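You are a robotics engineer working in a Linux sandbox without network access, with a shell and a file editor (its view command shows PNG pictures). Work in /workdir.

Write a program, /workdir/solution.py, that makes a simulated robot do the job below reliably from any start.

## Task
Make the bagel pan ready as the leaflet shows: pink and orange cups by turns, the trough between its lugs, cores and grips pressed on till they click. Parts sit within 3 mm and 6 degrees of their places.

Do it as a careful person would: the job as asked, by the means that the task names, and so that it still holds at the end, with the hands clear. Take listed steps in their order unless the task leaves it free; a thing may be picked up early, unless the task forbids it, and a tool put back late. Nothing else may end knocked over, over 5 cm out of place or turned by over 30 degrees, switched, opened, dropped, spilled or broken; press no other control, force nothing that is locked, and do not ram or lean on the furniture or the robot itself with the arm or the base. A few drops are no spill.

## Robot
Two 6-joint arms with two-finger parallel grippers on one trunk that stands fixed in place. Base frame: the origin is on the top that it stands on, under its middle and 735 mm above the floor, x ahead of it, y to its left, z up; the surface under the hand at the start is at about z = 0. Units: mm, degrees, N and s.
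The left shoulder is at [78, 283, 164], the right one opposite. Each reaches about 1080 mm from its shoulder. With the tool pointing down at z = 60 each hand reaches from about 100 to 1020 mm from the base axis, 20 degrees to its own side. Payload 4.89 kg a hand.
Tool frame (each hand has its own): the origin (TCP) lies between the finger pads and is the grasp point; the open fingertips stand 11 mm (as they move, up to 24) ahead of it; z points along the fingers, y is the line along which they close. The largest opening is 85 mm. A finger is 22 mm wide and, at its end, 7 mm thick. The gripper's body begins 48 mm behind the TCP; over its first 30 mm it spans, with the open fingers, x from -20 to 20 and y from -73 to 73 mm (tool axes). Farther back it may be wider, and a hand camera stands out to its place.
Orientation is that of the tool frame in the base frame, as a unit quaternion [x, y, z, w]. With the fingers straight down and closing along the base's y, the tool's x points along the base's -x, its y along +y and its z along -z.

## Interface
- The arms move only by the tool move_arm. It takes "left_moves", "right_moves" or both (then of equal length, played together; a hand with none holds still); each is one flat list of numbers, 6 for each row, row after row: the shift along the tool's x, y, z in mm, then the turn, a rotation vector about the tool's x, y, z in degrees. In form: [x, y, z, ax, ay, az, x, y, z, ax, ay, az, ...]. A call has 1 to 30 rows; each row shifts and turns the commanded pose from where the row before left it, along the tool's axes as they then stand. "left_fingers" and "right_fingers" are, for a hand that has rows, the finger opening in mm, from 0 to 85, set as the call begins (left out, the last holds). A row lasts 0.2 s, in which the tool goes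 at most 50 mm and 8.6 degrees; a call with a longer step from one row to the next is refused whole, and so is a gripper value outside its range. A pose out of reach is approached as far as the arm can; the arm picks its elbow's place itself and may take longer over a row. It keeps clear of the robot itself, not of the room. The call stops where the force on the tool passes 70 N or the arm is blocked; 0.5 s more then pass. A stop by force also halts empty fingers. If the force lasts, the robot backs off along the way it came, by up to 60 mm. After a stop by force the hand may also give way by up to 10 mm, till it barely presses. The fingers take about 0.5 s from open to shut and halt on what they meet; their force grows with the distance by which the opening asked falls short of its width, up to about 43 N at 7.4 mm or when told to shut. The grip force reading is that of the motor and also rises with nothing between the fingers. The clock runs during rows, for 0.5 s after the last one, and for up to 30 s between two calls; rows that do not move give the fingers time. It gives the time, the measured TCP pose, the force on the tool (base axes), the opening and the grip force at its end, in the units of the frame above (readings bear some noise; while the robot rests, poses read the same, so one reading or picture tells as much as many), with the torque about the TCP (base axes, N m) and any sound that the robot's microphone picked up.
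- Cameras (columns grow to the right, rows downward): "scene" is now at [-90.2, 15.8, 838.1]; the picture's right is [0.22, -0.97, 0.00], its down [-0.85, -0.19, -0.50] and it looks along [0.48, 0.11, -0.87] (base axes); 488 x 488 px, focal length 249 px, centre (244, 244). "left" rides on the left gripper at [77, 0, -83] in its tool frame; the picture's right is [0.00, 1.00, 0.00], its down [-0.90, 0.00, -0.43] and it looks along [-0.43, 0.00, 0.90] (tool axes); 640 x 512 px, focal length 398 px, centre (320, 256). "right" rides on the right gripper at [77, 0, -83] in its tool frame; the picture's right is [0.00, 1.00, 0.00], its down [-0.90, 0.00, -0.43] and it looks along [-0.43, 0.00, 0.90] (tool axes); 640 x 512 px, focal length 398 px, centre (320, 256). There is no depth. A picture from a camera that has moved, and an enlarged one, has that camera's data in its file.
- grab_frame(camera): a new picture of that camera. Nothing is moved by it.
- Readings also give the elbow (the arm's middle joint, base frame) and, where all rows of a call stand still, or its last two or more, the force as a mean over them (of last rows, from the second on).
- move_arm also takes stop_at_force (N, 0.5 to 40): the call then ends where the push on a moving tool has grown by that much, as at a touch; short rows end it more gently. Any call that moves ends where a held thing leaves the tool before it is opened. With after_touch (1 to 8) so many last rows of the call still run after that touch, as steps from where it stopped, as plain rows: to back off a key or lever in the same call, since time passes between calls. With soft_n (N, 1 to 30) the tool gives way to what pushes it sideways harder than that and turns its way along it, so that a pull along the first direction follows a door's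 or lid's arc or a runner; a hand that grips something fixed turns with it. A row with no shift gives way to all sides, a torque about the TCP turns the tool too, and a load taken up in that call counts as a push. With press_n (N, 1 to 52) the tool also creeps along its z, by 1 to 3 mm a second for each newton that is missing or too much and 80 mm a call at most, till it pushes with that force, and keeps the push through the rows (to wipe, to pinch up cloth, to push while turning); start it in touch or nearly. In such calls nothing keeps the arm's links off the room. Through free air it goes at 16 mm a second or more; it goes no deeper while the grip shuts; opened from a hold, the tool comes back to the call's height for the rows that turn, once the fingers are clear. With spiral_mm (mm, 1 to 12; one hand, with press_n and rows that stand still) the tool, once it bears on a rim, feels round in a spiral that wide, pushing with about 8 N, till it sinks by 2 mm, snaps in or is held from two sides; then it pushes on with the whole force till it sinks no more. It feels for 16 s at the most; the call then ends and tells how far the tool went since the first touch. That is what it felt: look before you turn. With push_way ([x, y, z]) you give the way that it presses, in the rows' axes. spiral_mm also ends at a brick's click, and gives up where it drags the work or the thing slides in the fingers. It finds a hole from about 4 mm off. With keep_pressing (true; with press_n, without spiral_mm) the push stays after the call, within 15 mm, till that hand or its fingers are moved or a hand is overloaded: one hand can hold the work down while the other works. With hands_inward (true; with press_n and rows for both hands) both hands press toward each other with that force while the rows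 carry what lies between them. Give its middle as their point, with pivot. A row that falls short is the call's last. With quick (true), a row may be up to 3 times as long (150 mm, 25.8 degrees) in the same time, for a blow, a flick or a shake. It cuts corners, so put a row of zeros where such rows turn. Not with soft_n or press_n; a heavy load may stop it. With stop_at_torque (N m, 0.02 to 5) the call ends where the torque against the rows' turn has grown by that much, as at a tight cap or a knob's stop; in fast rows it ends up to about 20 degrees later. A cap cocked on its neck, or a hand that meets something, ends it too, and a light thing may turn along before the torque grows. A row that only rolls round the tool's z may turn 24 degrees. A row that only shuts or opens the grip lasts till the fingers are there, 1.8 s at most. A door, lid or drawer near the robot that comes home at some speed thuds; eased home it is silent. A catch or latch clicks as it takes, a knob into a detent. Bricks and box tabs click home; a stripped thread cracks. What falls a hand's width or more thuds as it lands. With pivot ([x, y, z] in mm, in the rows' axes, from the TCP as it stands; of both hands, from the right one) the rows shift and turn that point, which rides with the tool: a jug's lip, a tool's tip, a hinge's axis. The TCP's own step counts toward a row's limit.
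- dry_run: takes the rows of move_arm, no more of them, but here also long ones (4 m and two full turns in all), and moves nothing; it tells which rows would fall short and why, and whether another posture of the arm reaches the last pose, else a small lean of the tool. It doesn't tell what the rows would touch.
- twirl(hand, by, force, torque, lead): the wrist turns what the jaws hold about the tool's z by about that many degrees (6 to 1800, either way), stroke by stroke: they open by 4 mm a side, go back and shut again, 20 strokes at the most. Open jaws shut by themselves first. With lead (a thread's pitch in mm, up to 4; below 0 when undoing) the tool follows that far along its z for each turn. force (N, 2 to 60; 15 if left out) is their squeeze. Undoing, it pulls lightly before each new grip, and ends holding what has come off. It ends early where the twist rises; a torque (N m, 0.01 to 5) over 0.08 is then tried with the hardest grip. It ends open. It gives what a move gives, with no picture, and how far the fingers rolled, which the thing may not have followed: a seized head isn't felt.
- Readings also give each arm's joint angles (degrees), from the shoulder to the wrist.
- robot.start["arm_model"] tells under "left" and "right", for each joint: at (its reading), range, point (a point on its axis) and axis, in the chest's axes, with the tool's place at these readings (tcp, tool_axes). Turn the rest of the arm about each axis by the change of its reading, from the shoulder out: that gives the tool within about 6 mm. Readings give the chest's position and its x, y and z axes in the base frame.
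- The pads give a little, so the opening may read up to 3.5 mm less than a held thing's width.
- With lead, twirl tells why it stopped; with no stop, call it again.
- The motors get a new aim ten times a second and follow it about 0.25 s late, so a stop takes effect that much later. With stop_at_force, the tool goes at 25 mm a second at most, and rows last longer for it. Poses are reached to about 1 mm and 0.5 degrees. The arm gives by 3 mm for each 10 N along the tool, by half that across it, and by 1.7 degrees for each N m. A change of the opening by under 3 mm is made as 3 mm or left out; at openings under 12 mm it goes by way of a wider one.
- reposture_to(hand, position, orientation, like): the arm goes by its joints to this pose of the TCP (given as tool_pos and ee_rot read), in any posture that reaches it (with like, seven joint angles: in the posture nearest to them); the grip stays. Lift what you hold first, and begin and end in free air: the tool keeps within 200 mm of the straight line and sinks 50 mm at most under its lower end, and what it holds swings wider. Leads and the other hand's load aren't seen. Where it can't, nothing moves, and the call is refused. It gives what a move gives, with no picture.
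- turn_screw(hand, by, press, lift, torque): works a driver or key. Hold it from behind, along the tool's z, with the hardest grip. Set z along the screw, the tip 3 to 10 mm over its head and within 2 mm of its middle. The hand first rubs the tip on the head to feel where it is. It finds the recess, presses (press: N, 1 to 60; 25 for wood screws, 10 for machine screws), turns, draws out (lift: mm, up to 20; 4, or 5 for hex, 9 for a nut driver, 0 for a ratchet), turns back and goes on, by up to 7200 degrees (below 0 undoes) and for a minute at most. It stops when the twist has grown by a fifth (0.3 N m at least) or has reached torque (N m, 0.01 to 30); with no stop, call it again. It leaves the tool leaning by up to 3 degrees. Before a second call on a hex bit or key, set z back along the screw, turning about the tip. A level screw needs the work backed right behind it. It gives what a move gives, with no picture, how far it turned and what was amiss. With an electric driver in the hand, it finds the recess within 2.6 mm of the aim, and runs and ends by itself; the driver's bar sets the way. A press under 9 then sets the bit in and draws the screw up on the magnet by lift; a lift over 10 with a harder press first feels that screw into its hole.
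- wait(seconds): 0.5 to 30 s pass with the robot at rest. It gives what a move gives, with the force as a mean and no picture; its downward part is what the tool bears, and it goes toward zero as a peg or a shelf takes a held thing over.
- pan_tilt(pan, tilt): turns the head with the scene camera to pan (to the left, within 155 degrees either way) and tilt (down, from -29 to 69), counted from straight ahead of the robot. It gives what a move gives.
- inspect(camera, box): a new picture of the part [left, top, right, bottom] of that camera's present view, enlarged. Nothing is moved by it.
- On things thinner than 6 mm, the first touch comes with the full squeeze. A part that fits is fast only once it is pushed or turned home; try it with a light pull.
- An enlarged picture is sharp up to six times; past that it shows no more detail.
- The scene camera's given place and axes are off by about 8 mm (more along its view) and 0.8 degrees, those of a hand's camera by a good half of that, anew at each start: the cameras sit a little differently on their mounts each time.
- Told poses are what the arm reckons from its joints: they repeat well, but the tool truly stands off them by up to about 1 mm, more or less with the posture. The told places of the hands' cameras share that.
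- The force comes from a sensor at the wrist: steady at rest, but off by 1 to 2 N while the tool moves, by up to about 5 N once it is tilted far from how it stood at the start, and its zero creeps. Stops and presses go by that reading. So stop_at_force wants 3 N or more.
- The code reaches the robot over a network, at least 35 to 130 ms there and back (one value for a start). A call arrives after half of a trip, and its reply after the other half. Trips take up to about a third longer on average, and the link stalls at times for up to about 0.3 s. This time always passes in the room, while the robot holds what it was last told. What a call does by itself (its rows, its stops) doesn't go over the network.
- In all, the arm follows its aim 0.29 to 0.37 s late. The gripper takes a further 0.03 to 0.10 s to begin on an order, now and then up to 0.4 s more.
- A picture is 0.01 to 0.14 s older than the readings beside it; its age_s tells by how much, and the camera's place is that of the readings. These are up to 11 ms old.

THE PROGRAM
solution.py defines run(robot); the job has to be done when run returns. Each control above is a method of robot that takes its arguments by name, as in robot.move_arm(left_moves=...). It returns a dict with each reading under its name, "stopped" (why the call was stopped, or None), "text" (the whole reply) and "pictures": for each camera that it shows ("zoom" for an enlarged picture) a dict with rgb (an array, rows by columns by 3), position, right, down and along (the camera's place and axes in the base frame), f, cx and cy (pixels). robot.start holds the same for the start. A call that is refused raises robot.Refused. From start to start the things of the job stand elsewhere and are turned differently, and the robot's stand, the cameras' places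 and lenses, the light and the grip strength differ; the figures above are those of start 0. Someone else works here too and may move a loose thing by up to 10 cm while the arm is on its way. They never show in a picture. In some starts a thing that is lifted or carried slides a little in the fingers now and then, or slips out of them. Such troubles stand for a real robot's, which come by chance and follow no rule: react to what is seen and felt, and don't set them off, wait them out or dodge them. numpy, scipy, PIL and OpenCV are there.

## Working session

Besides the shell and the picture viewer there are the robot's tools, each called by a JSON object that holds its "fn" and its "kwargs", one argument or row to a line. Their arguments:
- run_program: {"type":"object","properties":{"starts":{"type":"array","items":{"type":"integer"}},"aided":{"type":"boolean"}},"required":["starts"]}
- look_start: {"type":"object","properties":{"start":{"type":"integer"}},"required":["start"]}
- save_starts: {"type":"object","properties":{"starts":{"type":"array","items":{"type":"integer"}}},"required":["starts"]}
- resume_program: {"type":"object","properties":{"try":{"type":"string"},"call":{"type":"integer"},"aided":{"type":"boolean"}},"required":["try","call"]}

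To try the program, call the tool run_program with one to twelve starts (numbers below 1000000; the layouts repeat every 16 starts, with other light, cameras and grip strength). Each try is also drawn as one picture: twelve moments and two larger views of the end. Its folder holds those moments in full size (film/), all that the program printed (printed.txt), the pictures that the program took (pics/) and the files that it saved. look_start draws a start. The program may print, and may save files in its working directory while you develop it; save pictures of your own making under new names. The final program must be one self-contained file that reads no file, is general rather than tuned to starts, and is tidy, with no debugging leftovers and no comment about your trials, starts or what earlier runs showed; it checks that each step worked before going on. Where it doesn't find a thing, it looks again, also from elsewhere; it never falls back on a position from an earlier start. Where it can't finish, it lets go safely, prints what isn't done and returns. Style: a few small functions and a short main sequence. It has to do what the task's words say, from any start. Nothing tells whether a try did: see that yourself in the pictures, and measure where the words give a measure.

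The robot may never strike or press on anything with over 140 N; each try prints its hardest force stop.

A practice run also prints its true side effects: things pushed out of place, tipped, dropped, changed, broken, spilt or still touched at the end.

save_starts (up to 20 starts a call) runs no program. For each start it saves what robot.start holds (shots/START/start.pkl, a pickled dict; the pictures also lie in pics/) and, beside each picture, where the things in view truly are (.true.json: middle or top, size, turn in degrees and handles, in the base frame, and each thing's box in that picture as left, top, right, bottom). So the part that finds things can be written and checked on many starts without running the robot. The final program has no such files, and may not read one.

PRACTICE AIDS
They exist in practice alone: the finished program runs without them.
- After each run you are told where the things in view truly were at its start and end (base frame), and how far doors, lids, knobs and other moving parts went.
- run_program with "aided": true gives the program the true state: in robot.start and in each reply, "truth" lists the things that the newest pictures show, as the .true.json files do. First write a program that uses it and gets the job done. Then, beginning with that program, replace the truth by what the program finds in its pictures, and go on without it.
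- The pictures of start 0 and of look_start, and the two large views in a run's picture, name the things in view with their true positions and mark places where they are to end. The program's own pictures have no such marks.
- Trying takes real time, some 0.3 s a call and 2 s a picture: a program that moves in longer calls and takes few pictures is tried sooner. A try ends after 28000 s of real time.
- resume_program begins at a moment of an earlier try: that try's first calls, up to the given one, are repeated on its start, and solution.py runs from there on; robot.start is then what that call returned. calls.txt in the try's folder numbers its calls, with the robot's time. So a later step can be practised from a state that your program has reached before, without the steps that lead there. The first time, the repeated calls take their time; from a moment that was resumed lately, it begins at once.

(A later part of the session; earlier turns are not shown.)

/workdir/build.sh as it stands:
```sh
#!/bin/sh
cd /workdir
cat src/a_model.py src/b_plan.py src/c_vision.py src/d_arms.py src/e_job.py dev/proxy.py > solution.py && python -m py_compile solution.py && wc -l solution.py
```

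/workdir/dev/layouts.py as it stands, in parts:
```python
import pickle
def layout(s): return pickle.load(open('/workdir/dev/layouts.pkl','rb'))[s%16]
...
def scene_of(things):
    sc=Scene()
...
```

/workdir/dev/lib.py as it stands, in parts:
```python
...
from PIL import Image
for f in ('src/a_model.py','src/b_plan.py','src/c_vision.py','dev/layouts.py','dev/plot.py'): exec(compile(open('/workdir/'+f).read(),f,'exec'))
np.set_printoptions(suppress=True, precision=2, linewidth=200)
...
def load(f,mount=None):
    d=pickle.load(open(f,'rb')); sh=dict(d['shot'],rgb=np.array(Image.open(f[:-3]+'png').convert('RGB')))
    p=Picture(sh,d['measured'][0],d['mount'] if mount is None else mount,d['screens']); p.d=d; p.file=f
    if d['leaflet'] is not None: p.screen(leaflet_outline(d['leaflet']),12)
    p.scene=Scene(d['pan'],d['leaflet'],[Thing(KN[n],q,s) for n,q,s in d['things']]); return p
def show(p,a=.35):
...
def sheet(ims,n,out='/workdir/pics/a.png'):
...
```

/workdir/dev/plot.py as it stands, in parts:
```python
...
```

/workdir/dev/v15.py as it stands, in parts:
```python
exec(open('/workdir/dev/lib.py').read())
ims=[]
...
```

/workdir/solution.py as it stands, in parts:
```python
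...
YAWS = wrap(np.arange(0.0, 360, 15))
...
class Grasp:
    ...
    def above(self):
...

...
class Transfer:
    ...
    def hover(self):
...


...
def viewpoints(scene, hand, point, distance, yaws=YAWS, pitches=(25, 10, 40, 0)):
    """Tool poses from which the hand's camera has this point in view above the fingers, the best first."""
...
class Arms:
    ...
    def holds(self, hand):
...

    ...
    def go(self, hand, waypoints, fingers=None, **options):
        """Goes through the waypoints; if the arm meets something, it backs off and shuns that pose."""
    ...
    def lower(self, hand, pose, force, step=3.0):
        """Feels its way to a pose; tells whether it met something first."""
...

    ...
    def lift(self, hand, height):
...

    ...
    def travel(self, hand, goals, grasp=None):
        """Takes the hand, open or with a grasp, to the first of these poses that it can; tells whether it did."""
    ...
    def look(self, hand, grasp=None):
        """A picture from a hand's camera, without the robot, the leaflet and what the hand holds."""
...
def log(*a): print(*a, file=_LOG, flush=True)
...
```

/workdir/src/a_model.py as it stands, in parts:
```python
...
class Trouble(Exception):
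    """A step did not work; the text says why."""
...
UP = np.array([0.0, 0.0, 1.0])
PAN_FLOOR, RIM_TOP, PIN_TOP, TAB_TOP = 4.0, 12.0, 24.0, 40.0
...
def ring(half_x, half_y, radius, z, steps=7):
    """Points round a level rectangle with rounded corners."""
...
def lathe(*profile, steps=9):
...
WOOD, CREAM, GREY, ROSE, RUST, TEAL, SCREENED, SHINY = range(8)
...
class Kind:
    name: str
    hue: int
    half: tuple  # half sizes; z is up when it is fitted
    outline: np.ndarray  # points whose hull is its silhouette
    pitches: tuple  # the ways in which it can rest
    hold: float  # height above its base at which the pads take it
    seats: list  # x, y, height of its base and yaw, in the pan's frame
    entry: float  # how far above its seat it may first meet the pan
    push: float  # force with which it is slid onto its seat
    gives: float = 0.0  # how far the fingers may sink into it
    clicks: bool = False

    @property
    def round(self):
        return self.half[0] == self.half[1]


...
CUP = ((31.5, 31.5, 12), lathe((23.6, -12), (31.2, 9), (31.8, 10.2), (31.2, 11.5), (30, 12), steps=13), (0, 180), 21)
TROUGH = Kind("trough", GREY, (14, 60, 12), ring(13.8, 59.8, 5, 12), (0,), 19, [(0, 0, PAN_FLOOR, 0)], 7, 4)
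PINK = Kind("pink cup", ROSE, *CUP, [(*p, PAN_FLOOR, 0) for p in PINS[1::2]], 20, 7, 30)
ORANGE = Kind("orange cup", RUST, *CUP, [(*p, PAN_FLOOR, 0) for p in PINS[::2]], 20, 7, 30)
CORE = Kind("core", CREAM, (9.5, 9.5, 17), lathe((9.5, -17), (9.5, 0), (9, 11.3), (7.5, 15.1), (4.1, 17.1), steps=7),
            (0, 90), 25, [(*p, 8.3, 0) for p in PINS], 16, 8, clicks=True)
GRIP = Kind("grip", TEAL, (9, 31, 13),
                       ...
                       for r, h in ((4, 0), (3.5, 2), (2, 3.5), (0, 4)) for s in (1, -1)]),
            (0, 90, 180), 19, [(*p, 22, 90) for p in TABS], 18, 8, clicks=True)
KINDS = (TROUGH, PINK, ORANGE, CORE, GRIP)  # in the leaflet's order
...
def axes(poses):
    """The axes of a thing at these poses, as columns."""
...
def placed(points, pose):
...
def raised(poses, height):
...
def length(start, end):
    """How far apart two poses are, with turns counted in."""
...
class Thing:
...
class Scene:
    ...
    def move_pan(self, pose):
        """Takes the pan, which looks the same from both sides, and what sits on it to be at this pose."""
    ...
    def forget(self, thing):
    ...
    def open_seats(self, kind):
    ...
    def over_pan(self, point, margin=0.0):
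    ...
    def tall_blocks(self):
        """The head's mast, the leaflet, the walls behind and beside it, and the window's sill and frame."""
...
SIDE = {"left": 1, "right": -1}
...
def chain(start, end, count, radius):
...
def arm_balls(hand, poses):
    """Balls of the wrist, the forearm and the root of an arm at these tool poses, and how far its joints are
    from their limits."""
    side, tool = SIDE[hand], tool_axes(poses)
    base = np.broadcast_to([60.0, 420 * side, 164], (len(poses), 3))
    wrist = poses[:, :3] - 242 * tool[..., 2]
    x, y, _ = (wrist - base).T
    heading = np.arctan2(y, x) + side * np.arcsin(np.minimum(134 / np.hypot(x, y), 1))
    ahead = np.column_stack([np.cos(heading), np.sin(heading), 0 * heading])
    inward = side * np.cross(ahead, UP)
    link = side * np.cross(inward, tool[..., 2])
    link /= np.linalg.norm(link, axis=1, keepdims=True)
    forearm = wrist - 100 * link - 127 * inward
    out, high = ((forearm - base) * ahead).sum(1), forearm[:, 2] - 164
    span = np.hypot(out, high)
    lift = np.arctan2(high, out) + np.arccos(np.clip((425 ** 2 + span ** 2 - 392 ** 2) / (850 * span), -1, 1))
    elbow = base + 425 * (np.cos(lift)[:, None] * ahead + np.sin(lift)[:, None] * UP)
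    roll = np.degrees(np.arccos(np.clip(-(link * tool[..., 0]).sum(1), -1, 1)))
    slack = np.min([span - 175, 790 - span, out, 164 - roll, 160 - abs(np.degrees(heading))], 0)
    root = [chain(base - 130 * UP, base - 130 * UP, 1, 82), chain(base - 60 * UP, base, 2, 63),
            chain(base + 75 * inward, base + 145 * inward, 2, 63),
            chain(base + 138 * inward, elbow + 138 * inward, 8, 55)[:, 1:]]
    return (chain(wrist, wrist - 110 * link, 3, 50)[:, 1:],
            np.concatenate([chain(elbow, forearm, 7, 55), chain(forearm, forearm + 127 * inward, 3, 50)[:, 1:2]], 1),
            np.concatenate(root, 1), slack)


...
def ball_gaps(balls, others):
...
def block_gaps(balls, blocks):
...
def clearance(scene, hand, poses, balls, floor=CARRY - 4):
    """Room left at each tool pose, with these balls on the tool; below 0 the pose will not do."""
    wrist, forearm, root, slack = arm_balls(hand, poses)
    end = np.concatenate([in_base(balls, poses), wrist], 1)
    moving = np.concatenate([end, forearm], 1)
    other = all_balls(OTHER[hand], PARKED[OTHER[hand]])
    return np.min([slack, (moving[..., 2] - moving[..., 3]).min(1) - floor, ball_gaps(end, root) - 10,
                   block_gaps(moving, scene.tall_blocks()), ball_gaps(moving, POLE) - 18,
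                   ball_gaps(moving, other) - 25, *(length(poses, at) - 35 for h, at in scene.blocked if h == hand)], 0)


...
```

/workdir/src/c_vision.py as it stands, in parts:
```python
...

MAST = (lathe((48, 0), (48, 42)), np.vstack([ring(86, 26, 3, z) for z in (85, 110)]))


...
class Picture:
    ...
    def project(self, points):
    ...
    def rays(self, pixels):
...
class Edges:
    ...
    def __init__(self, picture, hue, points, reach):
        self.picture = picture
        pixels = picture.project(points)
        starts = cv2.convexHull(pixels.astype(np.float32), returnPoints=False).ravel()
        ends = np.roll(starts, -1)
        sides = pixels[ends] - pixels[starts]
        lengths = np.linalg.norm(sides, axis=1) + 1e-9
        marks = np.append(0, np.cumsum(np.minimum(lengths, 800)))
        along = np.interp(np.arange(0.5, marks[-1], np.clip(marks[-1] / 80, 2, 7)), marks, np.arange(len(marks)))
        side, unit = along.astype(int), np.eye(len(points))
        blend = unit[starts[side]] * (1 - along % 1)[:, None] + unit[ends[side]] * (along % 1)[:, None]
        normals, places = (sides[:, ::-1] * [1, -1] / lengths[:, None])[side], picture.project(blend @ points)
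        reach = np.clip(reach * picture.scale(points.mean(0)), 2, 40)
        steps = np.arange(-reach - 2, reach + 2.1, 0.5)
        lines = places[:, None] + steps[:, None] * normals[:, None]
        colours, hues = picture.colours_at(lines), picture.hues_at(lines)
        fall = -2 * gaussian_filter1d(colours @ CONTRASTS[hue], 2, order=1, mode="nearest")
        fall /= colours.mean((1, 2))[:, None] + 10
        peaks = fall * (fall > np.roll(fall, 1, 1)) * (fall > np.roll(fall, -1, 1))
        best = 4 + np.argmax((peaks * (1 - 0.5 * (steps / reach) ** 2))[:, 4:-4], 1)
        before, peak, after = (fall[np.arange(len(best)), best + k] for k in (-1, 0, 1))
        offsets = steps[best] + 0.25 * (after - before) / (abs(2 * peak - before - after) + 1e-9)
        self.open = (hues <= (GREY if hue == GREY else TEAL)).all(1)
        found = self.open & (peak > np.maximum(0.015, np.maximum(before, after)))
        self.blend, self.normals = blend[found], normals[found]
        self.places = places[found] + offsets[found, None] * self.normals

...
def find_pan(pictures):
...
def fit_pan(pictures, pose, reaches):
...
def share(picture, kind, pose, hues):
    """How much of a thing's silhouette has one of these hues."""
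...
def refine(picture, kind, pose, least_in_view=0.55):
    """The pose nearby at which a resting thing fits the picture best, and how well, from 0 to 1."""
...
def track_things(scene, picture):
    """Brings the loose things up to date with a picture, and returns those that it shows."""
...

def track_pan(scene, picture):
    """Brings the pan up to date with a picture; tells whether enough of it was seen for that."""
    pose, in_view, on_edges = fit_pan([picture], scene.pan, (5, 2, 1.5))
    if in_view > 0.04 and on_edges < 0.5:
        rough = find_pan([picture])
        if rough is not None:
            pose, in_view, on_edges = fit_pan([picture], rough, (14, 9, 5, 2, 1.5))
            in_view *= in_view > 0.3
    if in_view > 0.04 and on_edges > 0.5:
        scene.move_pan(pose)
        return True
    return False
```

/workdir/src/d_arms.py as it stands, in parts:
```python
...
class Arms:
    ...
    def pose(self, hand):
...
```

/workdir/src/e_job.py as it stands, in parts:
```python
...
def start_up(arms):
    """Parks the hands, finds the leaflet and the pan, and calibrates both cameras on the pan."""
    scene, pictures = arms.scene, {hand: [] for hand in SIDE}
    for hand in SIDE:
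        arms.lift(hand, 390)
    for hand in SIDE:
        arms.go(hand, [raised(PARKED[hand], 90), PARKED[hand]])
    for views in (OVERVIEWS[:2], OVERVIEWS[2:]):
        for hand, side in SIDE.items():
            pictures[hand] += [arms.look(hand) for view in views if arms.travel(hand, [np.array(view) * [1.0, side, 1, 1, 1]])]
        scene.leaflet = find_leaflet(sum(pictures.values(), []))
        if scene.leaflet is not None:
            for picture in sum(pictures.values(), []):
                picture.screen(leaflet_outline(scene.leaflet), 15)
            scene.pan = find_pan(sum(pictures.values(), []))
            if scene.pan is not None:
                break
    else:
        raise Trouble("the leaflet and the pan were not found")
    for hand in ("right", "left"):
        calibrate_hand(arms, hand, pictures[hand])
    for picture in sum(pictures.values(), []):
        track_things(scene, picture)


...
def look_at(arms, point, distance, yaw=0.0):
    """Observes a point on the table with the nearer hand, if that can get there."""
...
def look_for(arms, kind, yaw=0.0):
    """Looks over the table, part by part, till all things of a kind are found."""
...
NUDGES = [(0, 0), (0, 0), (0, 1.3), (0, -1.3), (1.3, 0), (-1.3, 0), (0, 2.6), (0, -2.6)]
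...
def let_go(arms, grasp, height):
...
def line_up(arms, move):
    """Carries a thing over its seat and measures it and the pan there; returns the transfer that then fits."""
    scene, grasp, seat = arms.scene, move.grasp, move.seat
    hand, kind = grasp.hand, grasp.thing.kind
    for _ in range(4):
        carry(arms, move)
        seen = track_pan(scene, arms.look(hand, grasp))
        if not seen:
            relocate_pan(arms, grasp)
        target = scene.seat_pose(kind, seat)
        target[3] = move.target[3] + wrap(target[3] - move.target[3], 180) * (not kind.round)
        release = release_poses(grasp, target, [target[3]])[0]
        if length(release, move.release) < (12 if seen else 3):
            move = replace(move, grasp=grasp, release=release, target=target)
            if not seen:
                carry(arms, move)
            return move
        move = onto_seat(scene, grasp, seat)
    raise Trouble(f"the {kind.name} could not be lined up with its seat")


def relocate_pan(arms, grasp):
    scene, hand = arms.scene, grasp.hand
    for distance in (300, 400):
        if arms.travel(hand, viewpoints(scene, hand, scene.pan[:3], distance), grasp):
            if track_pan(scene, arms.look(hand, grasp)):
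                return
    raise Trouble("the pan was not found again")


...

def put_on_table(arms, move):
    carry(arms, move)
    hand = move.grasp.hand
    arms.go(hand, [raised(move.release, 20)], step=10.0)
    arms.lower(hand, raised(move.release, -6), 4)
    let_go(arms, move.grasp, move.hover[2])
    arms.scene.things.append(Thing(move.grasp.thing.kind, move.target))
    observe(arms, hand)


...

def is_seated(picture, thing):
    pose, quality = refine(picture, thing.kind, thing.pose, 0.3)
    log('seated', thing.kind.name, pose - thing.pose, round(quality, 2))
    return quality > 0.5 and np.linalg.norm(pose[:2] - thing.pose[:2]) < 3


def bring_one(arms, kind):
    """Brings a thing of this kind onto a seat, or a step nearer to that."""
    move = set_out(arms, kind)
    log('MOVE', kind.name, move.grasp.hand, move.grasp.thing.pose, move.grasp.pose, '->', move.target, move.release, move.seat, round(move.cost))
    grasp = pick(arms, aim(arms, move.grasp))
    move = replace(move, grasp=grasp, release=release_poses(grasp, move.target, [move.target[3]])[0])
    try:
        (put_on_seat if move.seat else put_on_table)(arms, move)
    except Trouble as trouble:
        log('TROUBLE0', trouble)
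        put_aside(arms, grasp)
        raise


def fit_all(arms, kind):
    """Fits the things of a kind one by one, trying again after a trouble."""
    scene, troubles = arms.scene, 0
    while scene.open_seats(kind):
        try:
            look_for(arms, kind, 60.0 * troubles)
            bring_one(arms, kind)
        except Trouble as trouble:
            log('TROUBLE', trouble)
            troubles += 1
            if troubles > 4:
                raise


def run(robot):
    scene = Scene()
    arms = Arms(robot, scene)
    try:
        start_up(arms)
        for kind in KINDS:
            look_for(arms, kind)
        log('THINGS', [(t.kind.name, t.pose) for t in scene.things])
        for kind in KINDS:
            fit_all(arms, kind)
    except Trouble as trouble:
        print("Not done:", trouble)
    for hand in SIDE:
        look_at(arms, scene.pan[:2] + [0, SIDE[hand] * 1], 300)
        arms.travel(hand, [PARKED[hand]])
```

```bash
cd /workdir && cat > dev/v16.py <<'EOF'
exec(open('/workdir/dev/lib.py').read())
sc=scene_of(layout(11))
print([t.pose for t in sc.things if t.kind is CORE])
known=np.array([[68,-202],[126,-277],[53,-274],[143,-314],[182,-312]])
c=[t for t in sc.things if t.kind is CORE and np.linalg.norm(known-t.pose[:2],axis=1).min()>10][0]; print(c.pose)
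ims=[]
for f in sorted(glob.glob('runs/022_start11/p[0-9]*.pkl'),key=lambda f:int(f.split('/p')[-1][:-4]))[:60]:
    p=load(f); px=p.project(c.pose[:3])
    if 0<px[0]<640 and 0<px[1]<512 and (c.pose[:3]-p.eye)@p.turn[:,2]>0:
        im=show(p,.25); cv2.circle(im,tuple(px.astype(int)),25,(0,255,0),1); cv2.putText(im,f[-8:],(5,20),0,.6,(255,255,0)); ims.append(cv2.resize(im,None,fx=.6,fy=.6))
print(len(ims)); sheet(ims[:12],4)
EOF
python3 dev/v16.py
```

```text
[array([  68., -202.,   10.,  -94.,   90.]), array([  53., -273.,   17., -113.,    0.]), array([ 126., -277.,   17.,  -84.,    0.]), array([ 144., -314.,   17.,  -94.,    0.]), array([ 182., -312.,   17.,  -96.,    0.]), array([ 160., -393.,   10.,    3.,   90.])]
[ 160. -393.   10.    3.   90.]
8
```

View /workdir/pics/a.png

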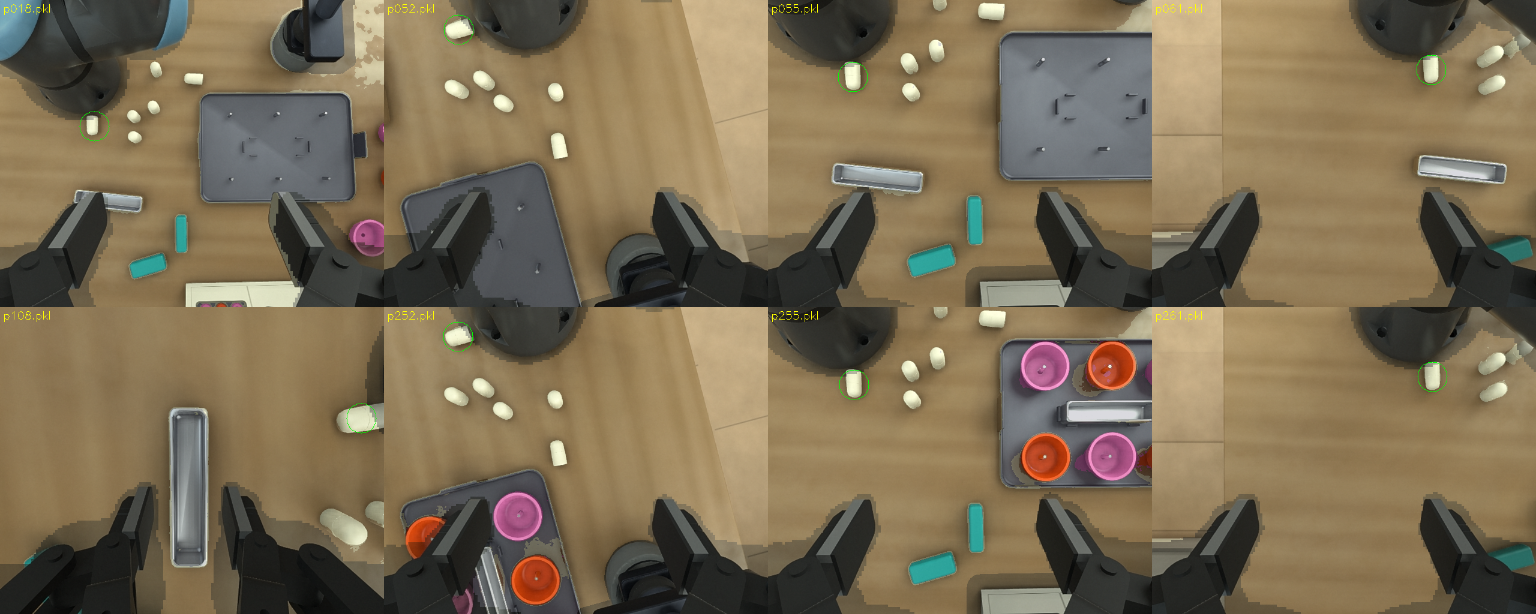

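```bash
cd /workdir && python3 - <<'EOF'
s=open('src/a_model.py').read()
s=s.replace('''    root = [chain(base - 130 * UP, base - 130 * UP, 1, 82), chain(base - 60 * UP, base, 2, 63),
            chain(base + 75 * inward, base + 145 * inward, 2, 63),
''','''    root = [chain(base - 60 * UP, base, 2, 63), chain(base + 75 * inward, base + 145 * inward, 2, 63),
''')
s=s.replace('''POLE = ''','''FEET = np.array([[60, 420 * side, 34, 82] for side in SIDE.values()])
POLE = ''')
s=s.replace('''                   block_gaps(moving, scene.tall_blocks()), ball_gaps(moving, POLE) - 18,
                   ball_gaps(moving, other) - 25, *(length(poses, at) - 35 for h, at in scene.blocked if h == hand)], 0)''','''                   ball_gaps(end, FEET) - 10, ball_gaps(moving, POLE) - 18, ball_gaps(moving, other) - 25,
                   block_gaps(moving, scene.tall_blocks()),
                   *(length(poses, pose) - 35 for arm, pose in scene.blocked if arm == hand)], 0)''')
open('src/a_model.py','w').write(s)
s=open('src/c_vision.py').read()
s=s.replace('''MAST = (lathe((48, 0), (48, 42)), np.vstack([ring(86, 26, 3, z) for z in (85, 110)]))
''','''TRUNK = (lathe((48, 0), (48, 42)), np.vstack([ring(86, 26, 3, z) for z in (85, 110)]),
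         *(lathe((75, 0), (75, 12), (60, 90)) + foot[:3] * [1, 1, 0] for foot in FEET))
''').replace("in MAST","in TRUNK")
s=s.replace('''        self.open = (hues <= (GREY if hue == GREY else TEAL)).all(1)
''','''        self.open = (hues <= (GREY if hue == GREY else TEAL)).all(1) & (picture.rays(places)[:, 2] < -0.45)
''')
open('src/c_vision.py','w').write(s)
s=open('dev/lib.py').read()
s=s.replace("d['screens']); p.d=d","d['screens'][d['screens'][:,3]<80]); p.d=d")
open('dev/lib.py','w').write(s)
EOF
cat > dev/v17.py <<'EOF'
exec(open('/workdir/dev/lib.py').read())
rng=np.random.default_rng(0); out=[]
for d in sys.argv[1:]:
    for f in sorted(glob.glob(d+'/p[0-9]*.pkl'),key=lambda f:int(f.split('/p')[-1][:-4]))[12:75]:
        p=load(f); tp=[t for t in p.d['truth'] if t['name']=='bagel pan']
        if not tp: continue
        t=tp[0]; true=np.array([*t['centre'][:2],0,t['yaw']+90,0.])
        q,iv,oe=fit_pan([p],true,(5,2,1.5))
        if iv>0.04:
            e=(q-true)[[0,1,3]]
            w=true+[*placed([0,rng.choice([-1,1])*rng.uniform(10,40),0],true*[0,0,0,1,0]),0,0]
            q2,iv2,oe2=fit_pan([p],w,(5,2,1.5))
            out.append([iv,oe,np.hypot(*e[:2]),iv2,oe2,np.linalg.norm((q2-true)[:2])])
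            if oe<0.68 or np.hypot(*e[:2])>2.2: print(f,round(iv,2),round(oe,2),e)
out=np.array(out); print(len(out),np.percentile(out[:,1],[1,5,10,25,50]))
w=out[(out[:,5]>4)&(out[:,3]>0.04)]; print(len(w),np.percentile(w[:,4],[25,50,75,90,99]))
EOF
(python3 dev/v17.py runs/019_start2 runs/019_start3 runs/019_start5 > /tmp/a.txt &  python3 dev/v17.py runs/022_start* runs/019_start8 > /tmp/b.txt; wait); cat /tmp/a.txt /tmp/b.txt
```

```text
runs/019_start3/p107.pkl 0.16 0.63 [1.18 0.13 0.1 ]
runs/019_start3/p112.pkl 0.06 0.59 [ 0.78  0.76 -0.07]
runs/019_start3/p180.pkl 0.1 0.63 [ 0.2   0.12 -0.17]
runs/019_start5/p058.pkl 0.36 0.98 [ 0.29 -5.12  0.21]
runs/019_start5/p095.pkl 0.09 0.62 [-0.78 -0.12  0.04]
runs/019_start5/p110.pkl 0.24 0.63 [0.16 1.43 0.38]
runs/019_start5/p113.pkl 0.32 0.68 [-1.04 -0.24  0.06]
runs/019_start5/p136.pkl 0.17 0.63 [-0.67  0.29  0.26]
runs/019_start5/p143.pkl 0.19 0.68 [0.07 0.54 0.07]
runs/019_start5/p146.pkl 0.18 0.61 [ 0.22 -0.17  0.15]
runs/019_start5/p151.pkl 0.08 0.66 [0.63 0.09 0.3 ]
runs/019_start5/p184.pkl 0.18 0.58 [0.24 0.07 0.42]
runs/019_start5/p189.pkl 0.14 0.54 [ 2.49 -0.87 -0.67]
runs/019_start5/p203.pkl 0.11 0.51 [ 0.01 -0.58 -0.62]
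runs/019_start5/p305.pkl 0.14 0.48 [-0.74 -1.03  0.27]
runs/019_start5/p310.pkl 0.14 0.56 [-0.24 -0.07  0.03]
117 [0.51 0.61 0.65 0.77 0.87]
109 [0.37 0.49 0.68 0.88 0.98]
runs/022_start10/p167.pkl 0.14 0.55 [ 0.79  0.52 -0.11]
runs/022_start10/p178.pkl 0.17 0.66 [ 0.15  0.34 -0.28]
runs/022_start10/p229.pkl 0.19 0.57 [-0.01 -0.02 -0.85]
runs/022_start10/p265.pkl 0.09 0.48 [ 0.14  0.65 -0.07]
runs/022_start10/p301.pkl 0.11 0.62 [0.13 0.34 0.53]
runs/022_start11/p122.pkl 0.32 0.91 [0.01 2.25 0.2 ]
runs/022_start11/p208.pkl 0.18 0.58 [-0.22 -0.08  0.24]
runs/022_start9/p107.pkl 0.09 0.64 [-0.26  1.02  0.17]
runs/022_start9/p147.pkl 0.18 0.62 [-1.16  0.37 -0.26]
runs/019_start8/p070.pkl 0.32 0.95 [-1.14 -1.98 -0.2 ]
runs/019_start8/p076.pkl 0.32 0.96 [-1.09 -2.59 -0.18]
runs/019_start8/p082.pkl 0.33 0.9 [-1.09 -2.41 -0.19]
runs/019_start8/p144.pkl 0.18 0.52 [ 0.11  0.31 -0.17]
runs/019_start8/p221.pkl 0.14 0.73 [-3.01 -2.69 -1.53]
runs/019_start8/p226.pkl 0.05 0.57 [-0.   -2.16  0.09]
runs/019_start8/p259.pkl 0.14 0.64 [-0.95 -0.24 -0.51]
188 [0.55 0.65 0.72 0.78 0.85]
180 [0.37 0.55 0.69 0.8  0.96]
```

```bash
cd /workdir && python3 - <<'EOF'
s=open('src/c_vision.py').read()
a=s.index('def track_pan(')
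s=s[:a]+'''def track_pan(scene, picture):
    """Tells whether a picture shows where the pan is; follows it if it has moved or is seen from close above."""
    pose, in_view, on_edges = fit_pan([picture], scene.pan, (5, 2, 1.5))
    if in_view > 0.2 and on_edges > 0.62:
        if scene.over_pan(picture.tool_position, 80):
            scene.move_pan(pose)
        return True
    if in_view > 0.04 and on_edges < 0.62 and refind_pan(scene, picture):
        return True
    return 0.04 < in_view < 0.2 and on_edges > 0.45


def refind_pan(scene, picture):
    """Searches a picture for the pan; tells whether it shows enough of it to be sure."""
    rough = find_pan([picture])
    if rough is not None:
        pose, in_view, on_edges = fit_pan([picture], rough, (14, 9, 5, 2, 1.5))
        if in_view > 0.4 and on_edges > 0.65:
            scene.move_pan(pose)
            return True
    return False


def is_seated(picture, thing):
    """Whether a picture shows a thing on its seat; it is given the benefit of the doubt if it is hidden."""
    pose, quality = refine(picture, thing.kind, thing.pose, 0)
    log('seated', thing.kind.name, pose - thing.pose, round(quality, 2), round(share(picture, thing.kind, thing.pose, [SCREENED]), 2))
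    return (quality > 0.5 and np.linalg.norm(pose[:2] - thing.pose[:2]) < 3
            or share(picture, thing.kind, thing.pose, [SCREENED]) > 0.5)
'''
open('src/c_vision.py','w').write(s)

s=open('src/a_model.py').read()
s=s.replace('''    entry: float  # how far above its seat it may first meet the pan
''','''    entry: float  # how far above its seat it may first meet the pan
    caught: float  # how far above its seat it stops at most once the seat has caught it
''')
s=s.replace("[(0, 0, PAN_FLOOR, 0)], 7, 4)","[(0, 0, PAN_FLOOR, 0)], 7, 3.5, 4)")
s=s.replace("20, 7, 30)","20, 19.2, 3, 25)").replace("16, 8, clicks","16, 8, 8, clicks").replace("18, 8, clicks","18, 9, 8, clicks")
open('src/a_model.py','w').write(s)

s=open('src/e_job.py').read()
a=s.index('def relocate_pan('); b=s.index('def put_on_table')
s=s[:a]+'''def view_pan(arms, hand, grasp=None):
    """Finds the pan afresh from high above it, and returns that picture."""
    scene = arms.scene
    for distance, yaw in ((290, 0), (380, 60), (380, -60)):
        if arms.travel(hand, viewpoints(scene, hand, scene.pan[:3], distance, yaw + YAWS), grasp):
            picture = arms.look(hand, grasp)
            if refind_pan(scene, picture):
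                return picture
    raise Trouble("the pan was not found again")


def insert(arms, move, nudge):
    """Lowers a thing into its seat and presses it home if it has to click; tells whether it went in.

    A cup is only set on the tip of its pin: its hole lets it slide down once the fingers stop squeezing it."""
    hand, kind, clicks = move.grasp.hand, move.grasp.thing.kind, arms.clicks
    release = move.release + [*axes(move.target) @ [*nudge, 0], 0, 0]
    arms.go(hand, [raised(release, kind.entry + 5)], step=10.0)
    arms.lower(hand, raised(release, -4), kind.push, 1.5)
    log('insert', kind.name, nudge, arms.pose(hand) - release)
    if arms.pose(hand)[2] > release[2] + kind.caught:
        return False
    for force in (22, 32) if kind.clicks else ():
        if arms.clicks == clicks:
            arms.lower(hand, raised(arms.pose(hand), -force / 2), force, 1.5)
    return arms.clicks > clicks or not kind.clicks


def put_on_seat(arms, move):
    """Fits a held thing, lets it go and checks that it has clicked or is seen on its seat."""
    scene, hand, kind = arms.scene, move.grasp.hand, move.grasp.thing.kind
    for nudge in NUDGES:
        move = line_up(arms, move)
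        went_in = insert(arms, move, nudge)
        if went_in or not arms.holds(hand):
            break
        arms.lift(hand, move.hover[2])
    else:
        raise Trouble(f"the {kind.name} does not go onto its seat")
    let_go(arms, move.grasp, move.hover[2])
    thing, picture = Thing(kind, move.target, move.seat), arms.look(hand)
    scene.things.append(thing)
    track_pan(scene, picture)
    if not (went_in if kind.clicks else is_seated(picture, thing)):
        scene.forget(thing)
        raise Trouble(f"the {kind.name} is not on its seat")
    track_things(scene, picture)


'''+s[b:]
s=s.replace("relocate_pan(arms, grasp)","view_pan(arms, hand, grasp)")
a=s.index('def is_seated('); b=s.index('def bring_one')
s=s[:a]+s[b:]
a=s.index('def fit_all('); b=s.index('def run(')
s=s[:a]+'''def review(arms):
    """Looks at the pan as a whole and strikes off the trough and the cups if they are not on their seats."""
    scene = arms.scene
    picture = view_pan(arms, min(SIDE, key=lambda hand: length(arms.pose(hand), scene.pan)))
    for thing in [t for t in scene.things if t.seat and not t.kind.clicks and not is_seated(picture, t)]:
        scene.forget(thing)
    track_things(scene, picture)


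def next_kind(scene):
    return next(filter(scene.open_seats, KINDS), None)


def fit_all(arms):
    """Fits the things in the leaflet's order, with a review after each step of it and after each trouble."""
    scene, troubles, doubt = arms.scene, 0, False
    while kind := next_kind(scene):
        try:
            if doubt:
                review(arms)
                doubt = False
                continue
            look_for(arms, kind, 60.0 * troubles)
            bring_one(arms, kind)
            doubt = not scene.open_seats(kind)
        except Trouble as trouble:
            log('TROUBLE', trouble)
            troubles, doubt = troubles + 1, not doubt
            if troubles > 4:
                raise


'''+s[b:]
s=s.replace('''        for kind in KINDS:
            fit_all(arms, kind)
''','''        fit_all(arms)
''')
s=s.replace('''    for hand in SIDE:
        look_at(arms, scene.pan[:2] + [0, SIDE[hand] * 1], 300)
        arms.travel''','''    for hand in SIDE:
        arms.travel''')
open('src/e_job.py','w').write(s)
EOF
./build.sh; cat > dev/lint.py <<'EOF'
import ast,builtins,sys
src=open(sys.argv[1]).read(); t=ast.parse(src)
defined=set(dir(builtins))
for n in ast.walk(t):
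    if isinstance(n,(ast.FunctionDef,ast.ClassDef)): defined.add(n.name)
    elif isinstance(n,ast.Name) and isinstance(n.ctx,ast.Store): defined.add(n.id)
    elif isinstance(n,ast.arg): defined.add(n.arg)
    elif isinstance(n,ast.alias): defined.add((n.asname or n.name).split('.')[0])
    elif isinstance(n,ast.ExceptHandler) and n.name: defined.add(n.name)
used={n.id for n in ast.walk(t) if isinstance(n,ast.Name) and isinstance(n.ctx,ast.Load)}|{n.attr for n in ast.walk(t) if isinstance(n,ast.Attribute)}
print('undefined',{n.id for n in ast.walk(t) if isinstance(n,ast.Name) and isinstance(n.ctx,ast.Load)}-defined)
print('unused',defined-used-set(dir(builtins)))
print('long',[i+1 for i,l in enumerate(src.split('\n')) if len(l)>120])
EOF
python3 dev/lint.py solution.py
```

```text
1382 solution.py
undefined set()
unused {'__init__', '_', 'least_squares', 'map_coordinates', '__getattr__'}
long [747, 834, 905, 1054, 1074, 1289, 1352, 1365, 1366, 1373, 1374, 1377]
```

{"fn": "run_program", "kwargs": {
  "starts": [12,13,14,15,36,37,40,43],
  "aided": true
}}

```text
start 12: the program ran to its end; ended at 702 s after 476 calls; force stops 0; side effects: none; picture: runs/023_start12/film.png
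truly, at the start (base frame, mm): bagel pan middle [215.0, 83.0, 20.0], turned -88.0 degrees; orange ring cup middle [218.0, 286.0, 12.0], turned -99.0 degrees; pink ring cup middle [301.0, 395.0, 12.0], turned -98.0 degrees; orange ring cup middle [191.0, 392.0, 12.0], turned -105.0 degrees; pink ring cup middle [348.0, 293.0, 12.0], turned -89.0 degrees; orange ring cup middle [396.0, 433.0, 12.0], turned 160.0 degrees; steam trough middle [315.0, -203.0, 12.0], turned -96.0 degrees; centre core middle [131.0, -167.0, 10.0], turned -53.0 degrees; centre core middle [139.0, -252.0, 10.0], turned -116.0 degrees; centre core middle [213.0, -232.0, 17.0], turned -115.0 degrees; centre core middle [325.0, -113.0, 17.0], turned -95.0 degrees; centre core middle [195.0, -176.0, 17.0], turned -80.0 degrees; centre core middle [244.0, -329.0, 17.0], turned -115.0 degrees; handle grip middle [481.0, -168.0, 13.0], turned -114.0 degrees; handle grip middle [397.0, -216.0, 13.0], turned -98.0 degrees; leaflet middle [516.0, 116.0, 133.0], turned -89.0 degrees
truly, at the end (base frame, mm): bagel pan middle [216.0, 83.0, 20.0], turned -88.0 degrees; pink ring cup middle [152.0, 169.0, 16.0], turned -102.0 degrees; orange ring cup middle [272.0, 173.0, 16.0], turned -68.0 degrees; pink ring cup middle [160.0, -7.0, 16.0], turned -96.0 degrees; orange ring cup middle [156.0, 80.0, 16.0], turned -115.0 degrees; pink ring cup middle [276.0, 85.0, 16.0], turned -89.0 degrees; orange ring cup middle [279.0, -3.0, 16.0], turned 175.0 degrees; steam trough middle [216.0, 83.0, 16.0], turned -88.0 degrees; centre core middle [156.0, 81.0, 26.0], turned 122.0 degrees; centre core middle [152.0, 168.0, 26.0], turned 169.0 degrees; centre core middle [272.0, 173.0, 26.0], turned -136.0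 degrees; centre core middle [279.0, -3.0, 26.0], turned -97.0 degrees; centre core middle [276.0, 85.0, 26.0], turned -73.0 degrees; centre core middle [159.0, -7.0, 26.0], turned -113.0 degrees; handle grip middle [221.0, -64.0, 35.0], turned -88.0 degrees; handle grip middle [210.0, 229.0, 35.0], turned 92.0 degrees

start 13: the program ran to its end; ended at 521 s after 359 calls; force stops 0; side effects: none; picture: runs/023_start13/film.png
truly, at the start (base frame, mm): bagel pan middle [322.0, 104.0, 20.0], turned 54.0 degrees; pink ring cup middle [227.0, 332.0, 12.0], turned -91.0 degrees; orange ring cup middle [345.0, 342.0, 12.0], turned -94.0 degrees; pink ring cup middle [390.0, 442.0, 12.0], turned -82.0 degrees; orange ring cup middle [214.0, 450.0, 12.0], turned -66.0 degrees; pink ring cup middle [467.0, 336.0, 12.0], turned -88.0 degrees; orange ring cup middle [579.0, 430.0, 12.0], turned -123.0 degrees; steam trough middle [416.0, -164.0, 12.0], turned -110.0 degrees; centre core middle [215.0, -104.0, 17.0], turned -107.0 degrees; centre core middle [165.0, -119.0, 17.0], turned -58.0 degrees; centre core middle [288.0, -217.0, 17.0], turned -107.0 degrees; centre core middle [300.0, -135.0, 17.0], turned -99.0 degrees; centre core middle [352.0, -115.0, 17.0], turned -71.0 degrees; centre core middle [247.0, -164.0, 10.0], turned 12.0 degrees; handle grip middle [501.0, -155.0, 13.0], turned -99.0 degrees; handle grip middle [444.0, -272.0, 13.0], turned -111.0 degrees
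truly, at the end (base frame, mm): bagel pan middle [321.0, 104.0, 20.0], turned 55.0 degrees; pink ring cup middle [222.0, 67.0, 16.0], turned -92.0 degrees; orange ring cup middle [320.0, -2.0, 16.0], turned -104.0 degrees; pink ring cup middle [324.0, 210.0, 16.0], turned -95.0 degrees; orange ring cup middle [272.0, 139.0, 16.0], turned -72.0 degrees; pink ring cup middle [371.0, 69.0, 16.0], turned -105.0 degrees; orange ring cup middle [422.0, 141.0, 16.0], turned -132.0 degrees; steam trough middle [321.0, 104.0, 16.0], turned -125.0 degrees; centre core middle [370.0, 69.0, 26.0], turned -110.0 degrees; centre core middle [319.0, -2.0, 26.0], turned -57.0 degrees; centre core middle [273.0, 139.0, 26.0], turned -105.0 degrees; centre core middle [421.0, 141.0, 26.0], turned -99.0 degrees; centre core middle [323.0, 211.0, 26.0], turned -147.0 degrees; centre core middle [222.0, 67.0, 26.0], turned 149.0 degrees; handle grip middle [406.0, 223.0, 35.0], turned 55.0 degrees; handle grip middle [237.0, -15.0, 35.0], turned -125.0 degrees

start 14: the program ran to its end; ended at 549 s after 370 calls; force stops 0; side effects: none; picture: runs/023_start14/film.png
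truly, at the start (base frame, mm): bagel pan middle [330.0, -56.0, 20.0], turned -124.0 degrees; pink ring cup middle [275.0, 175.0, 12.0], turned -93.0 degrees; orange ring cup middle [356.0, 174.0, 12.0], turned 91.0 degrees; pink ring cup middle [406.0, 305.0, 12.0], turned -83.0 degrees; orange ring cup middle [184.0, 223.0, 12.0], turned -109.0 degrees; pink ring cup middle [466.0, 187.0, 12.0], turned -83.0 degrees; orange ring cup middle [550.0, 293.0, 12.0], turned -120.0 degrees; steam trough middle [420.0, -344.0, 12.0], turned -92.0 degrees; handle grip middle [499.0, -283.0, 13.0], turned -95.0 degrees; handle grip middle [503.0, -380.0, 9.0], turned -146.0 degrees; leaflet middle [623.0, -21.0, 133.0], turned -91.0 degrees
truly, at the end (base frame, mm): bagel pan middle [330.0, -56.0, 20.0], turned -124.0 degrees; pink ring cup middle [232.0, -96.0, 16.0], turned -109.0 degrees; orange ring cup middle [332.0, -162.0, 16.0], turned 31.0 degrees; pink ring cup middle [329.0, 51.0, 16.0], turned -95.0 degrees; orange ring cup middle [281.0, -22.0, 16.0], turned -106.0 degrees; pink ring cup middle [380.0, -89.0, 16.0], turned -86.0 degrees; orange ring cup middle [430.0, -15.0, 16.0], turned -123.0 degrees; steam trough middle [331.0, -55.0, 16.0], turned -123.0 degrees; centre core middle [329.0, 51.0, 26.0], turned -123.0 degrees; centre core middle [332.0, -162.0, 26.0], turned -126.0 degrees; centre core middle [380.0, -89.0, 26.0], turned -56.0 degrees; handle grip middle [412.0, 67.0, 35.0], turned -123.0 degrees; handle grip middle [249.0, -178.0, 35.0], turned 57.0 degrees

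start 15: the program ran to its end; ended at 558 s after 315 calls; force stops 0; side effects: none; picture: runs/023_start15/film.png
truly, at the start (base frame, mm): bagel pan middle [380.0, -27.0, 20.0], turned -92.0 degrees; pink ring cup middle [183.0, 88.0, 12.0], turned -88.0 degrees; orange ring cup middle [352.0, 177.0, 12.0], turned -90.0 degrees; pink ring cup middle [407.0, 309.0, 12.0], turned -95.0 degrees; orange ring cup middle [263.0, 317.0, 12.0], turned -120.0 degrees; pink ring cup middle [448.0, 181.0, 12.0], turned -88.0 degrees; orange ring cup middle [509.0, 278.0, 12.0], turned -95.0 degrees; steam trough middle [403.0, -355.0, 12.0], turned -93.0 degrees; centre core middle [412.0, -236.0, 10.0], turned -89.0 degrees; centre core middle [292.0, -213.0, 17.0], turned -89.0 degrees; centre core middle [256.0, -352.0, 10.0], turned -11.0 degrees; centre core middle [339.0, -214.0, 17.0], turned -97.0 degrees; centre core middle [343.0, -373.0, 17.0], turned -79.0 degrees; handle grip middle [483.0, -280.0, 13.0], turned -98.0 degrees; handle grip middle [579.0, -323.0, 9.0], turned -89.0 degrees; leaflet middle [621.0, -11.0, 133.0], turned -94.0 degrees
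truly, at the end (base frame, mm): bagel pan middle [380.0, -27.0, 20.0], turned -92.0 degrees; pink ring cup middle [317.0, -112.0, 16.0], turned -117.0 degrees; orange ring cup middle [436.0, -117.0, 16.0], turned -51.0 degrees; pink ring cup middle [324.0, 63.0, 16.0], turned -122.0 degrees; orange ring cup middle [320.0, -24.0, 16.0], turned -92.0 degrees; pink ring cup middle [440.0, -29.0, 16.0], turned -94.0 degrees; orange ring cup middle [443.0, 59.0, 16.0], turned -69.0 degrees; steam trough middle [380.0, -26.0, 16.0], turned -92.0 degrees; centre core middle [396.0, -250.0, 17.0], turned -96.0 degrees; centre core middle [440.0, -29.0, 26.0], turned -86.0 degrees; centre core middle [256.0, -352.0, 10.0], turned -11.0 degrees; centre core middle [443.0, 59.0, 26.0], turned -94.0 degrees; centre core middle [323.0, 64.0, 26.0], turned -68.0 degrees; centre core middle [436.0, -117.0, 26.0], turned -79.0 degrees; handle grip middle [483.0, -280.0, 13.0], turned -98.0 degrees; handle grip middle [579.0, -323.0, 9.0], turned -89.0 degrees
Not done: no pink cup is where a hand can take it

start 36: the program ran to its end; ended at 528 s after 375 calls; force stops 0; side effects: none; picture: runs/023_start36/film.png
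truly, at the start (base frame, mm): bagel pan middle [322.0, 64.0, 20.0], turned -80.0 degrees; pink ring cup middle [249.0, 292.0, 12.0], turned -89.0 degrees; orange ring cup middle [341.0, 288.0, 12.0], turned -83.0 degrees; pink ring cup middle [398.0, 390.0, 12.0], turned -90.0 degrees; orange ring cup middle [240.0, 388.0, 12.0], turned -102.0 degrees; pink ring cup middle [458.0, 286.0, 12.0], turned -99.0 degrees; orange ring cup middle [567.0, 386.0, 12.0], turned -94.0 degrees; steam trough middle [416.0, -225.0, 12.0], turned -96.0 degrees; centre core middle [361.0, -128.0, 10.0], turned 8.0 degrees; centre core middle [285.0, -153.0, 17.0], turned -59.0 degrees; centre core middle [211.0, -211.0, 17.0], turned -104.0 degrees; centre core middle [341.0, -166.0, 17.0], turned -93.0 degrees; centre core middle [284.0, -212.0, 17.0], turned -116.0 degrees; centre core middle [476.0, -178.0, 17.0], turned -91.0 degrees; handle grip middle [589.0, -175.0, 13.0], turned -115.0 degrees; handle grip middle [488.0, -280.0, 13.0], turned -63.0 degrees
truly, at the end (base frame, mm): bagel pan middle [322.0, 63.0, 20.0], turned -79.0 degrees; pink ring cup middle [247.0, 139.0, 16.0], turned -97.0 degrees; orange ring cup middle [366.0, 161.0, 16.0], turned -95.0 degrees; pink ring cup middle [280.0, -34.0, 16.0], turned -106.0 degrees; orange ring cup middle [263.0, 52.0, 16.0], turned -116.0 degrees; pink ring cup middle [382.0, 74.0, 16.0], turned -106.0 degrees; orange ring cup middle [398.0, -12.0, 16.0], turned -80.0 degrees; steam trough middle [322.0, 63.0, 16.0], turned -80.0 degrees; centre core middle [247.0, 139.0, 26.0], turned -141.0 degrees; centre core middle [365.0, 161.0, 26.0], turned -55.0 degrees; centre core middle [264.0, 52.0, 26.0], turned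 -102.0 degrees; centre core middle [280.0, -34.0, 26.0], turned -115.0 degrees; centre core middle [398.0, -12.0, 26.0], turned -88.0 degrees; handle grip middle [349.0, -81.0, 35.0], turned -80.0 degrees; handle grip middle [296.0, 207.0, 35.0], turned -79.0 degrees; leaflet middle [610.0, 79.0, 133.0], turned -89.0 degrees

start 37: the program ran to its end; ended at 564 s after 408 calls; force stops 0; side effects: none; picture: runs/023_start37/film.png
truly, at the start (base frame, mm): bagel pan middle [277.0, -45.0, 20.0], turned -86.0 degrees; pink ring cup middle [198.0, 171.0, 12.0], turned -63.0 degrees; orange ring cup middle [334.0, 187.0, 12.0], turned -101.0 degrees; pink ring cup middle [354.0, 304.0, 12.0], turned -72.0 degrees; orange ring cup middle [257.0, 305.0, 12.0], turned -115.0 degrees; pink ring cup middle [425.0, 184.0, 12.0], turned 73.0 degrees; orange ring cup middle [453.0, 291.0, 12.0], turned -71.0 degrees; steam trough middle [367.0, -366.0, 12.0], turned -72.0 degrees; centre core middle [264.0, -279.0, 17.0], turned -77.0 degrees; centre core middle [189.0, -301.0, 17.0], turned -92.0 degrees; centre core middle [352.0, -253.0, 10.0], turned 76.0 degrees; centre core middle [283.0, -335.0, 17.0], turned -107.0 degrees; centre core middle [225.0, -429.0, 17.0], turned -78.0 degrees; handle grip middle [479.0, -296.0, 13.0], turned -96.0 degrees; handle grip middle [479.0, -363.0, 13.0], turned -116.0 degrees; leaflet middle [592.0, -27.0, 133.0], turned -89.0 degrees
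truly, at the end (base frame, mm): bagel pan middle [278.0, -45.0, 20.0], turned -86.0 degrees; pink ring cup middle [211.0, 39.0, 16.0], turned -65.0 degrees; orange ring cup middle [344.0, -128.0, 16.0], turned -72.0 degrees; pink ring cup middle [225.0, -137.0, 16.0], turned -73.0 degrees; orange ring cup middle [330.0, 48.0, 16.0], turned -85.0 degrees; pink ring cup middle [337.0, -40.0, 16.0], turned 70.0 degrees; orange ring cup middle [217.0, -49.0, 16.0], turned -43.0 degrees; steam trough middle [278.0, -45.0, 16.0], turned -86.0 degrees; centre core middle [344.0, -128.0, 26.0], turned -78.0 degrees; centre core middle [331.0, 48.0, 26.0], turned -106.0 degrees; centre core middle [211.0, 38.0, 26.0], turned -68.0 degrees; centre core middle [218.0, -49.0, 26.0], turned -82.0 degrees; centre core middle [337.0, -40.0, 26.0], turned -113.0 degrees; centre core middle [224.0, -137.0, 26.0], turned -76.0 degrees; handle grip middle [289.0, -191.0, 35.0], turned -86.0 degrees; handle grip middle [266.0, 101.0, 35.0], turned -86.0 degrees

start 40: the program ran to its end; ended at 619 s after 416 calls; force stops 0; side effects: none; picture: runs/023_start40/film.png
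truly, at the start (base frame, mm): bagel pan middle [341.0, 11.0, 20.0], turned 90.0 degrees; pink ring cup middle [213.0, 252.0, 12.0], turned -69.0 degrees; orange ring cup middle [373.0, 233.0, 12.0], turned -106.0 degrees; pink ring cup middle [401.0, 325.0, 12.0], turned -92.0 degrees; orange ring cup middle [230.0, 351.0, 12.0], turned -95.0 degrees; pink ring cup middle [497.0, 188.0, 12.0], turned -91.0 degrees; orange ring cup middle [600.0, 314.0, 12.0], turned -56.0 degrees; steam trough middle [429.0, -300.0, 12.0], turned -82.0 degrees; centre core middle [182.0, -250.0, 17.0], turned -76.0 degrees; centre core middle [170.0, -303.0, 17.0], turned -61.0 degrees; centre core middle [282.0, -219.0, 10.0], turned 42.0 degrees; centre core middle [345.0, -272.0, 17.0], turned -80.0 degrees; centre core middle [232.0, -342.0, 17.0], turned -86.0 degrees; handle grip middle [463.0, -181.0, 13.0], turned -103.0 degrees; handle grip middle [523.0, -263.0, 9.0], turned 170.0 degrees; leaflet middle [644.0, 6.0, 133.0], turned -89.0 degrees
truly, at the end (base frame, mm): bagel pan middle [341.0, 11.0, 20.0], turned 90.0 degrees; pink ring cup middle [280.0, -77.0, 16.0], turned -55.0 degrees; orange ring cup middle [400.0, -78.0, 16.0], turned -132.0 degrees; pink ring cup middle [281.0, 99.0, 16.0], turned -94.0 degrees; orange ring cup middle [281.0, 11.0, 16.0], turned -68.0 degrees; pink ring cup middle [401.0, 10.0, 16.0], turned -90.0 degrees; orange ring cup middle [402.0, 98.0, 16.0], turned -42.0 degrees; steam trough middle [342.0, 11.0, 16.0], turned -91.0 degrees; centre core middle [400.0, -78.0, 26.0], turned -83.0 degrees; centre core middle [281.0, 11.0, 26.0], turned -94.0 degrees; centre core middle [280.0, -77.0, 26.0], turned 71.0 degrees;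 centre core middle [402.0, 98.0, 26.0], turned -77.0 degrees; handle grip middle [342.0, 157.0, 35.0], turned -90.0 degrees; handle grip middle [340.0, -136.0, 35.0], turned 90.0 degrees

start 43: the program ran to its end; ended at 570 s after 405 calls; force stops 0; side effects: none; picture: runs/023_start43/film.png
truly, at the start (base frame, mm): bagel pan middle [200.0, -46.0, 20.0], turned -90.0 degrees; pink ring cup middle [172.0, 178.0, 12.0], turned -114.0 degrees; orange ring cup middle [259.0, 179.0, 12.0], turned -90.0 degrees; pink ring cup middle [289.0, 284.0, 12.0], turned -97.0 degrees; orange ring cup middle [190.0, 305.0, 12.0], turned -65.0 degrees; pink ring cup middle [365.0, 113.0, 12.0], turned -68.0 degrees; orange ring cup middle [380.0, 325.0, 12.0], turned -70.0 degrees; steam trough middle [298.0, -355.0, 12.0], turned -96.0 degrees; centre core middle [69.0, -202.0, 10.0], turned -94.0 degrees; handle grip middle [415.0, -285.0, 9.0], turned 16.0 degrees; handle grip middle [357.0, -225.0, 13.0], turned -89.0 degrees; leaflet middle [542.0, -5.0, 133.0], turned -89.0 degrees
truly, at the end (base frame, mm): bagel pan middle [200.0, -46.0, 20.0], turned -90.0 degrees; pink ring cup middle [141.0, -134.0, 16.0], turned -86.0 degrees; orange ring cup middle [259.0, 43.0, 16.0], turned -112.0 degrees; pink ring cup middle [140.0, 42.0, 16.0], turned -115.0 degrees; orange ring cup middle [140.0, -46.0, 16.0], turned -63.0 degrees; pink ring cup middle [260.0, -45.0, 16.0], turned -72.0 degrees; orange ring cup middle [261.0, -133.0, 16.0], turned -81.0 degrees; steam trough middle [200.0, -46.0, 16.0], turned -90.0 degrees; centre core middle [140.0, -46.0, 26.0], turned -75.0 degrees; centre core middle [261.0, -133.0, 26.0],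 turned -119.0 degrees; handle grip middle [415.0, -285.0, 9.0], turned 16.0 degrees; handle grip middle [357.0, -225.0, 13.0], turned -89.0 degrees
Not done: no core is where a hand can take it
```

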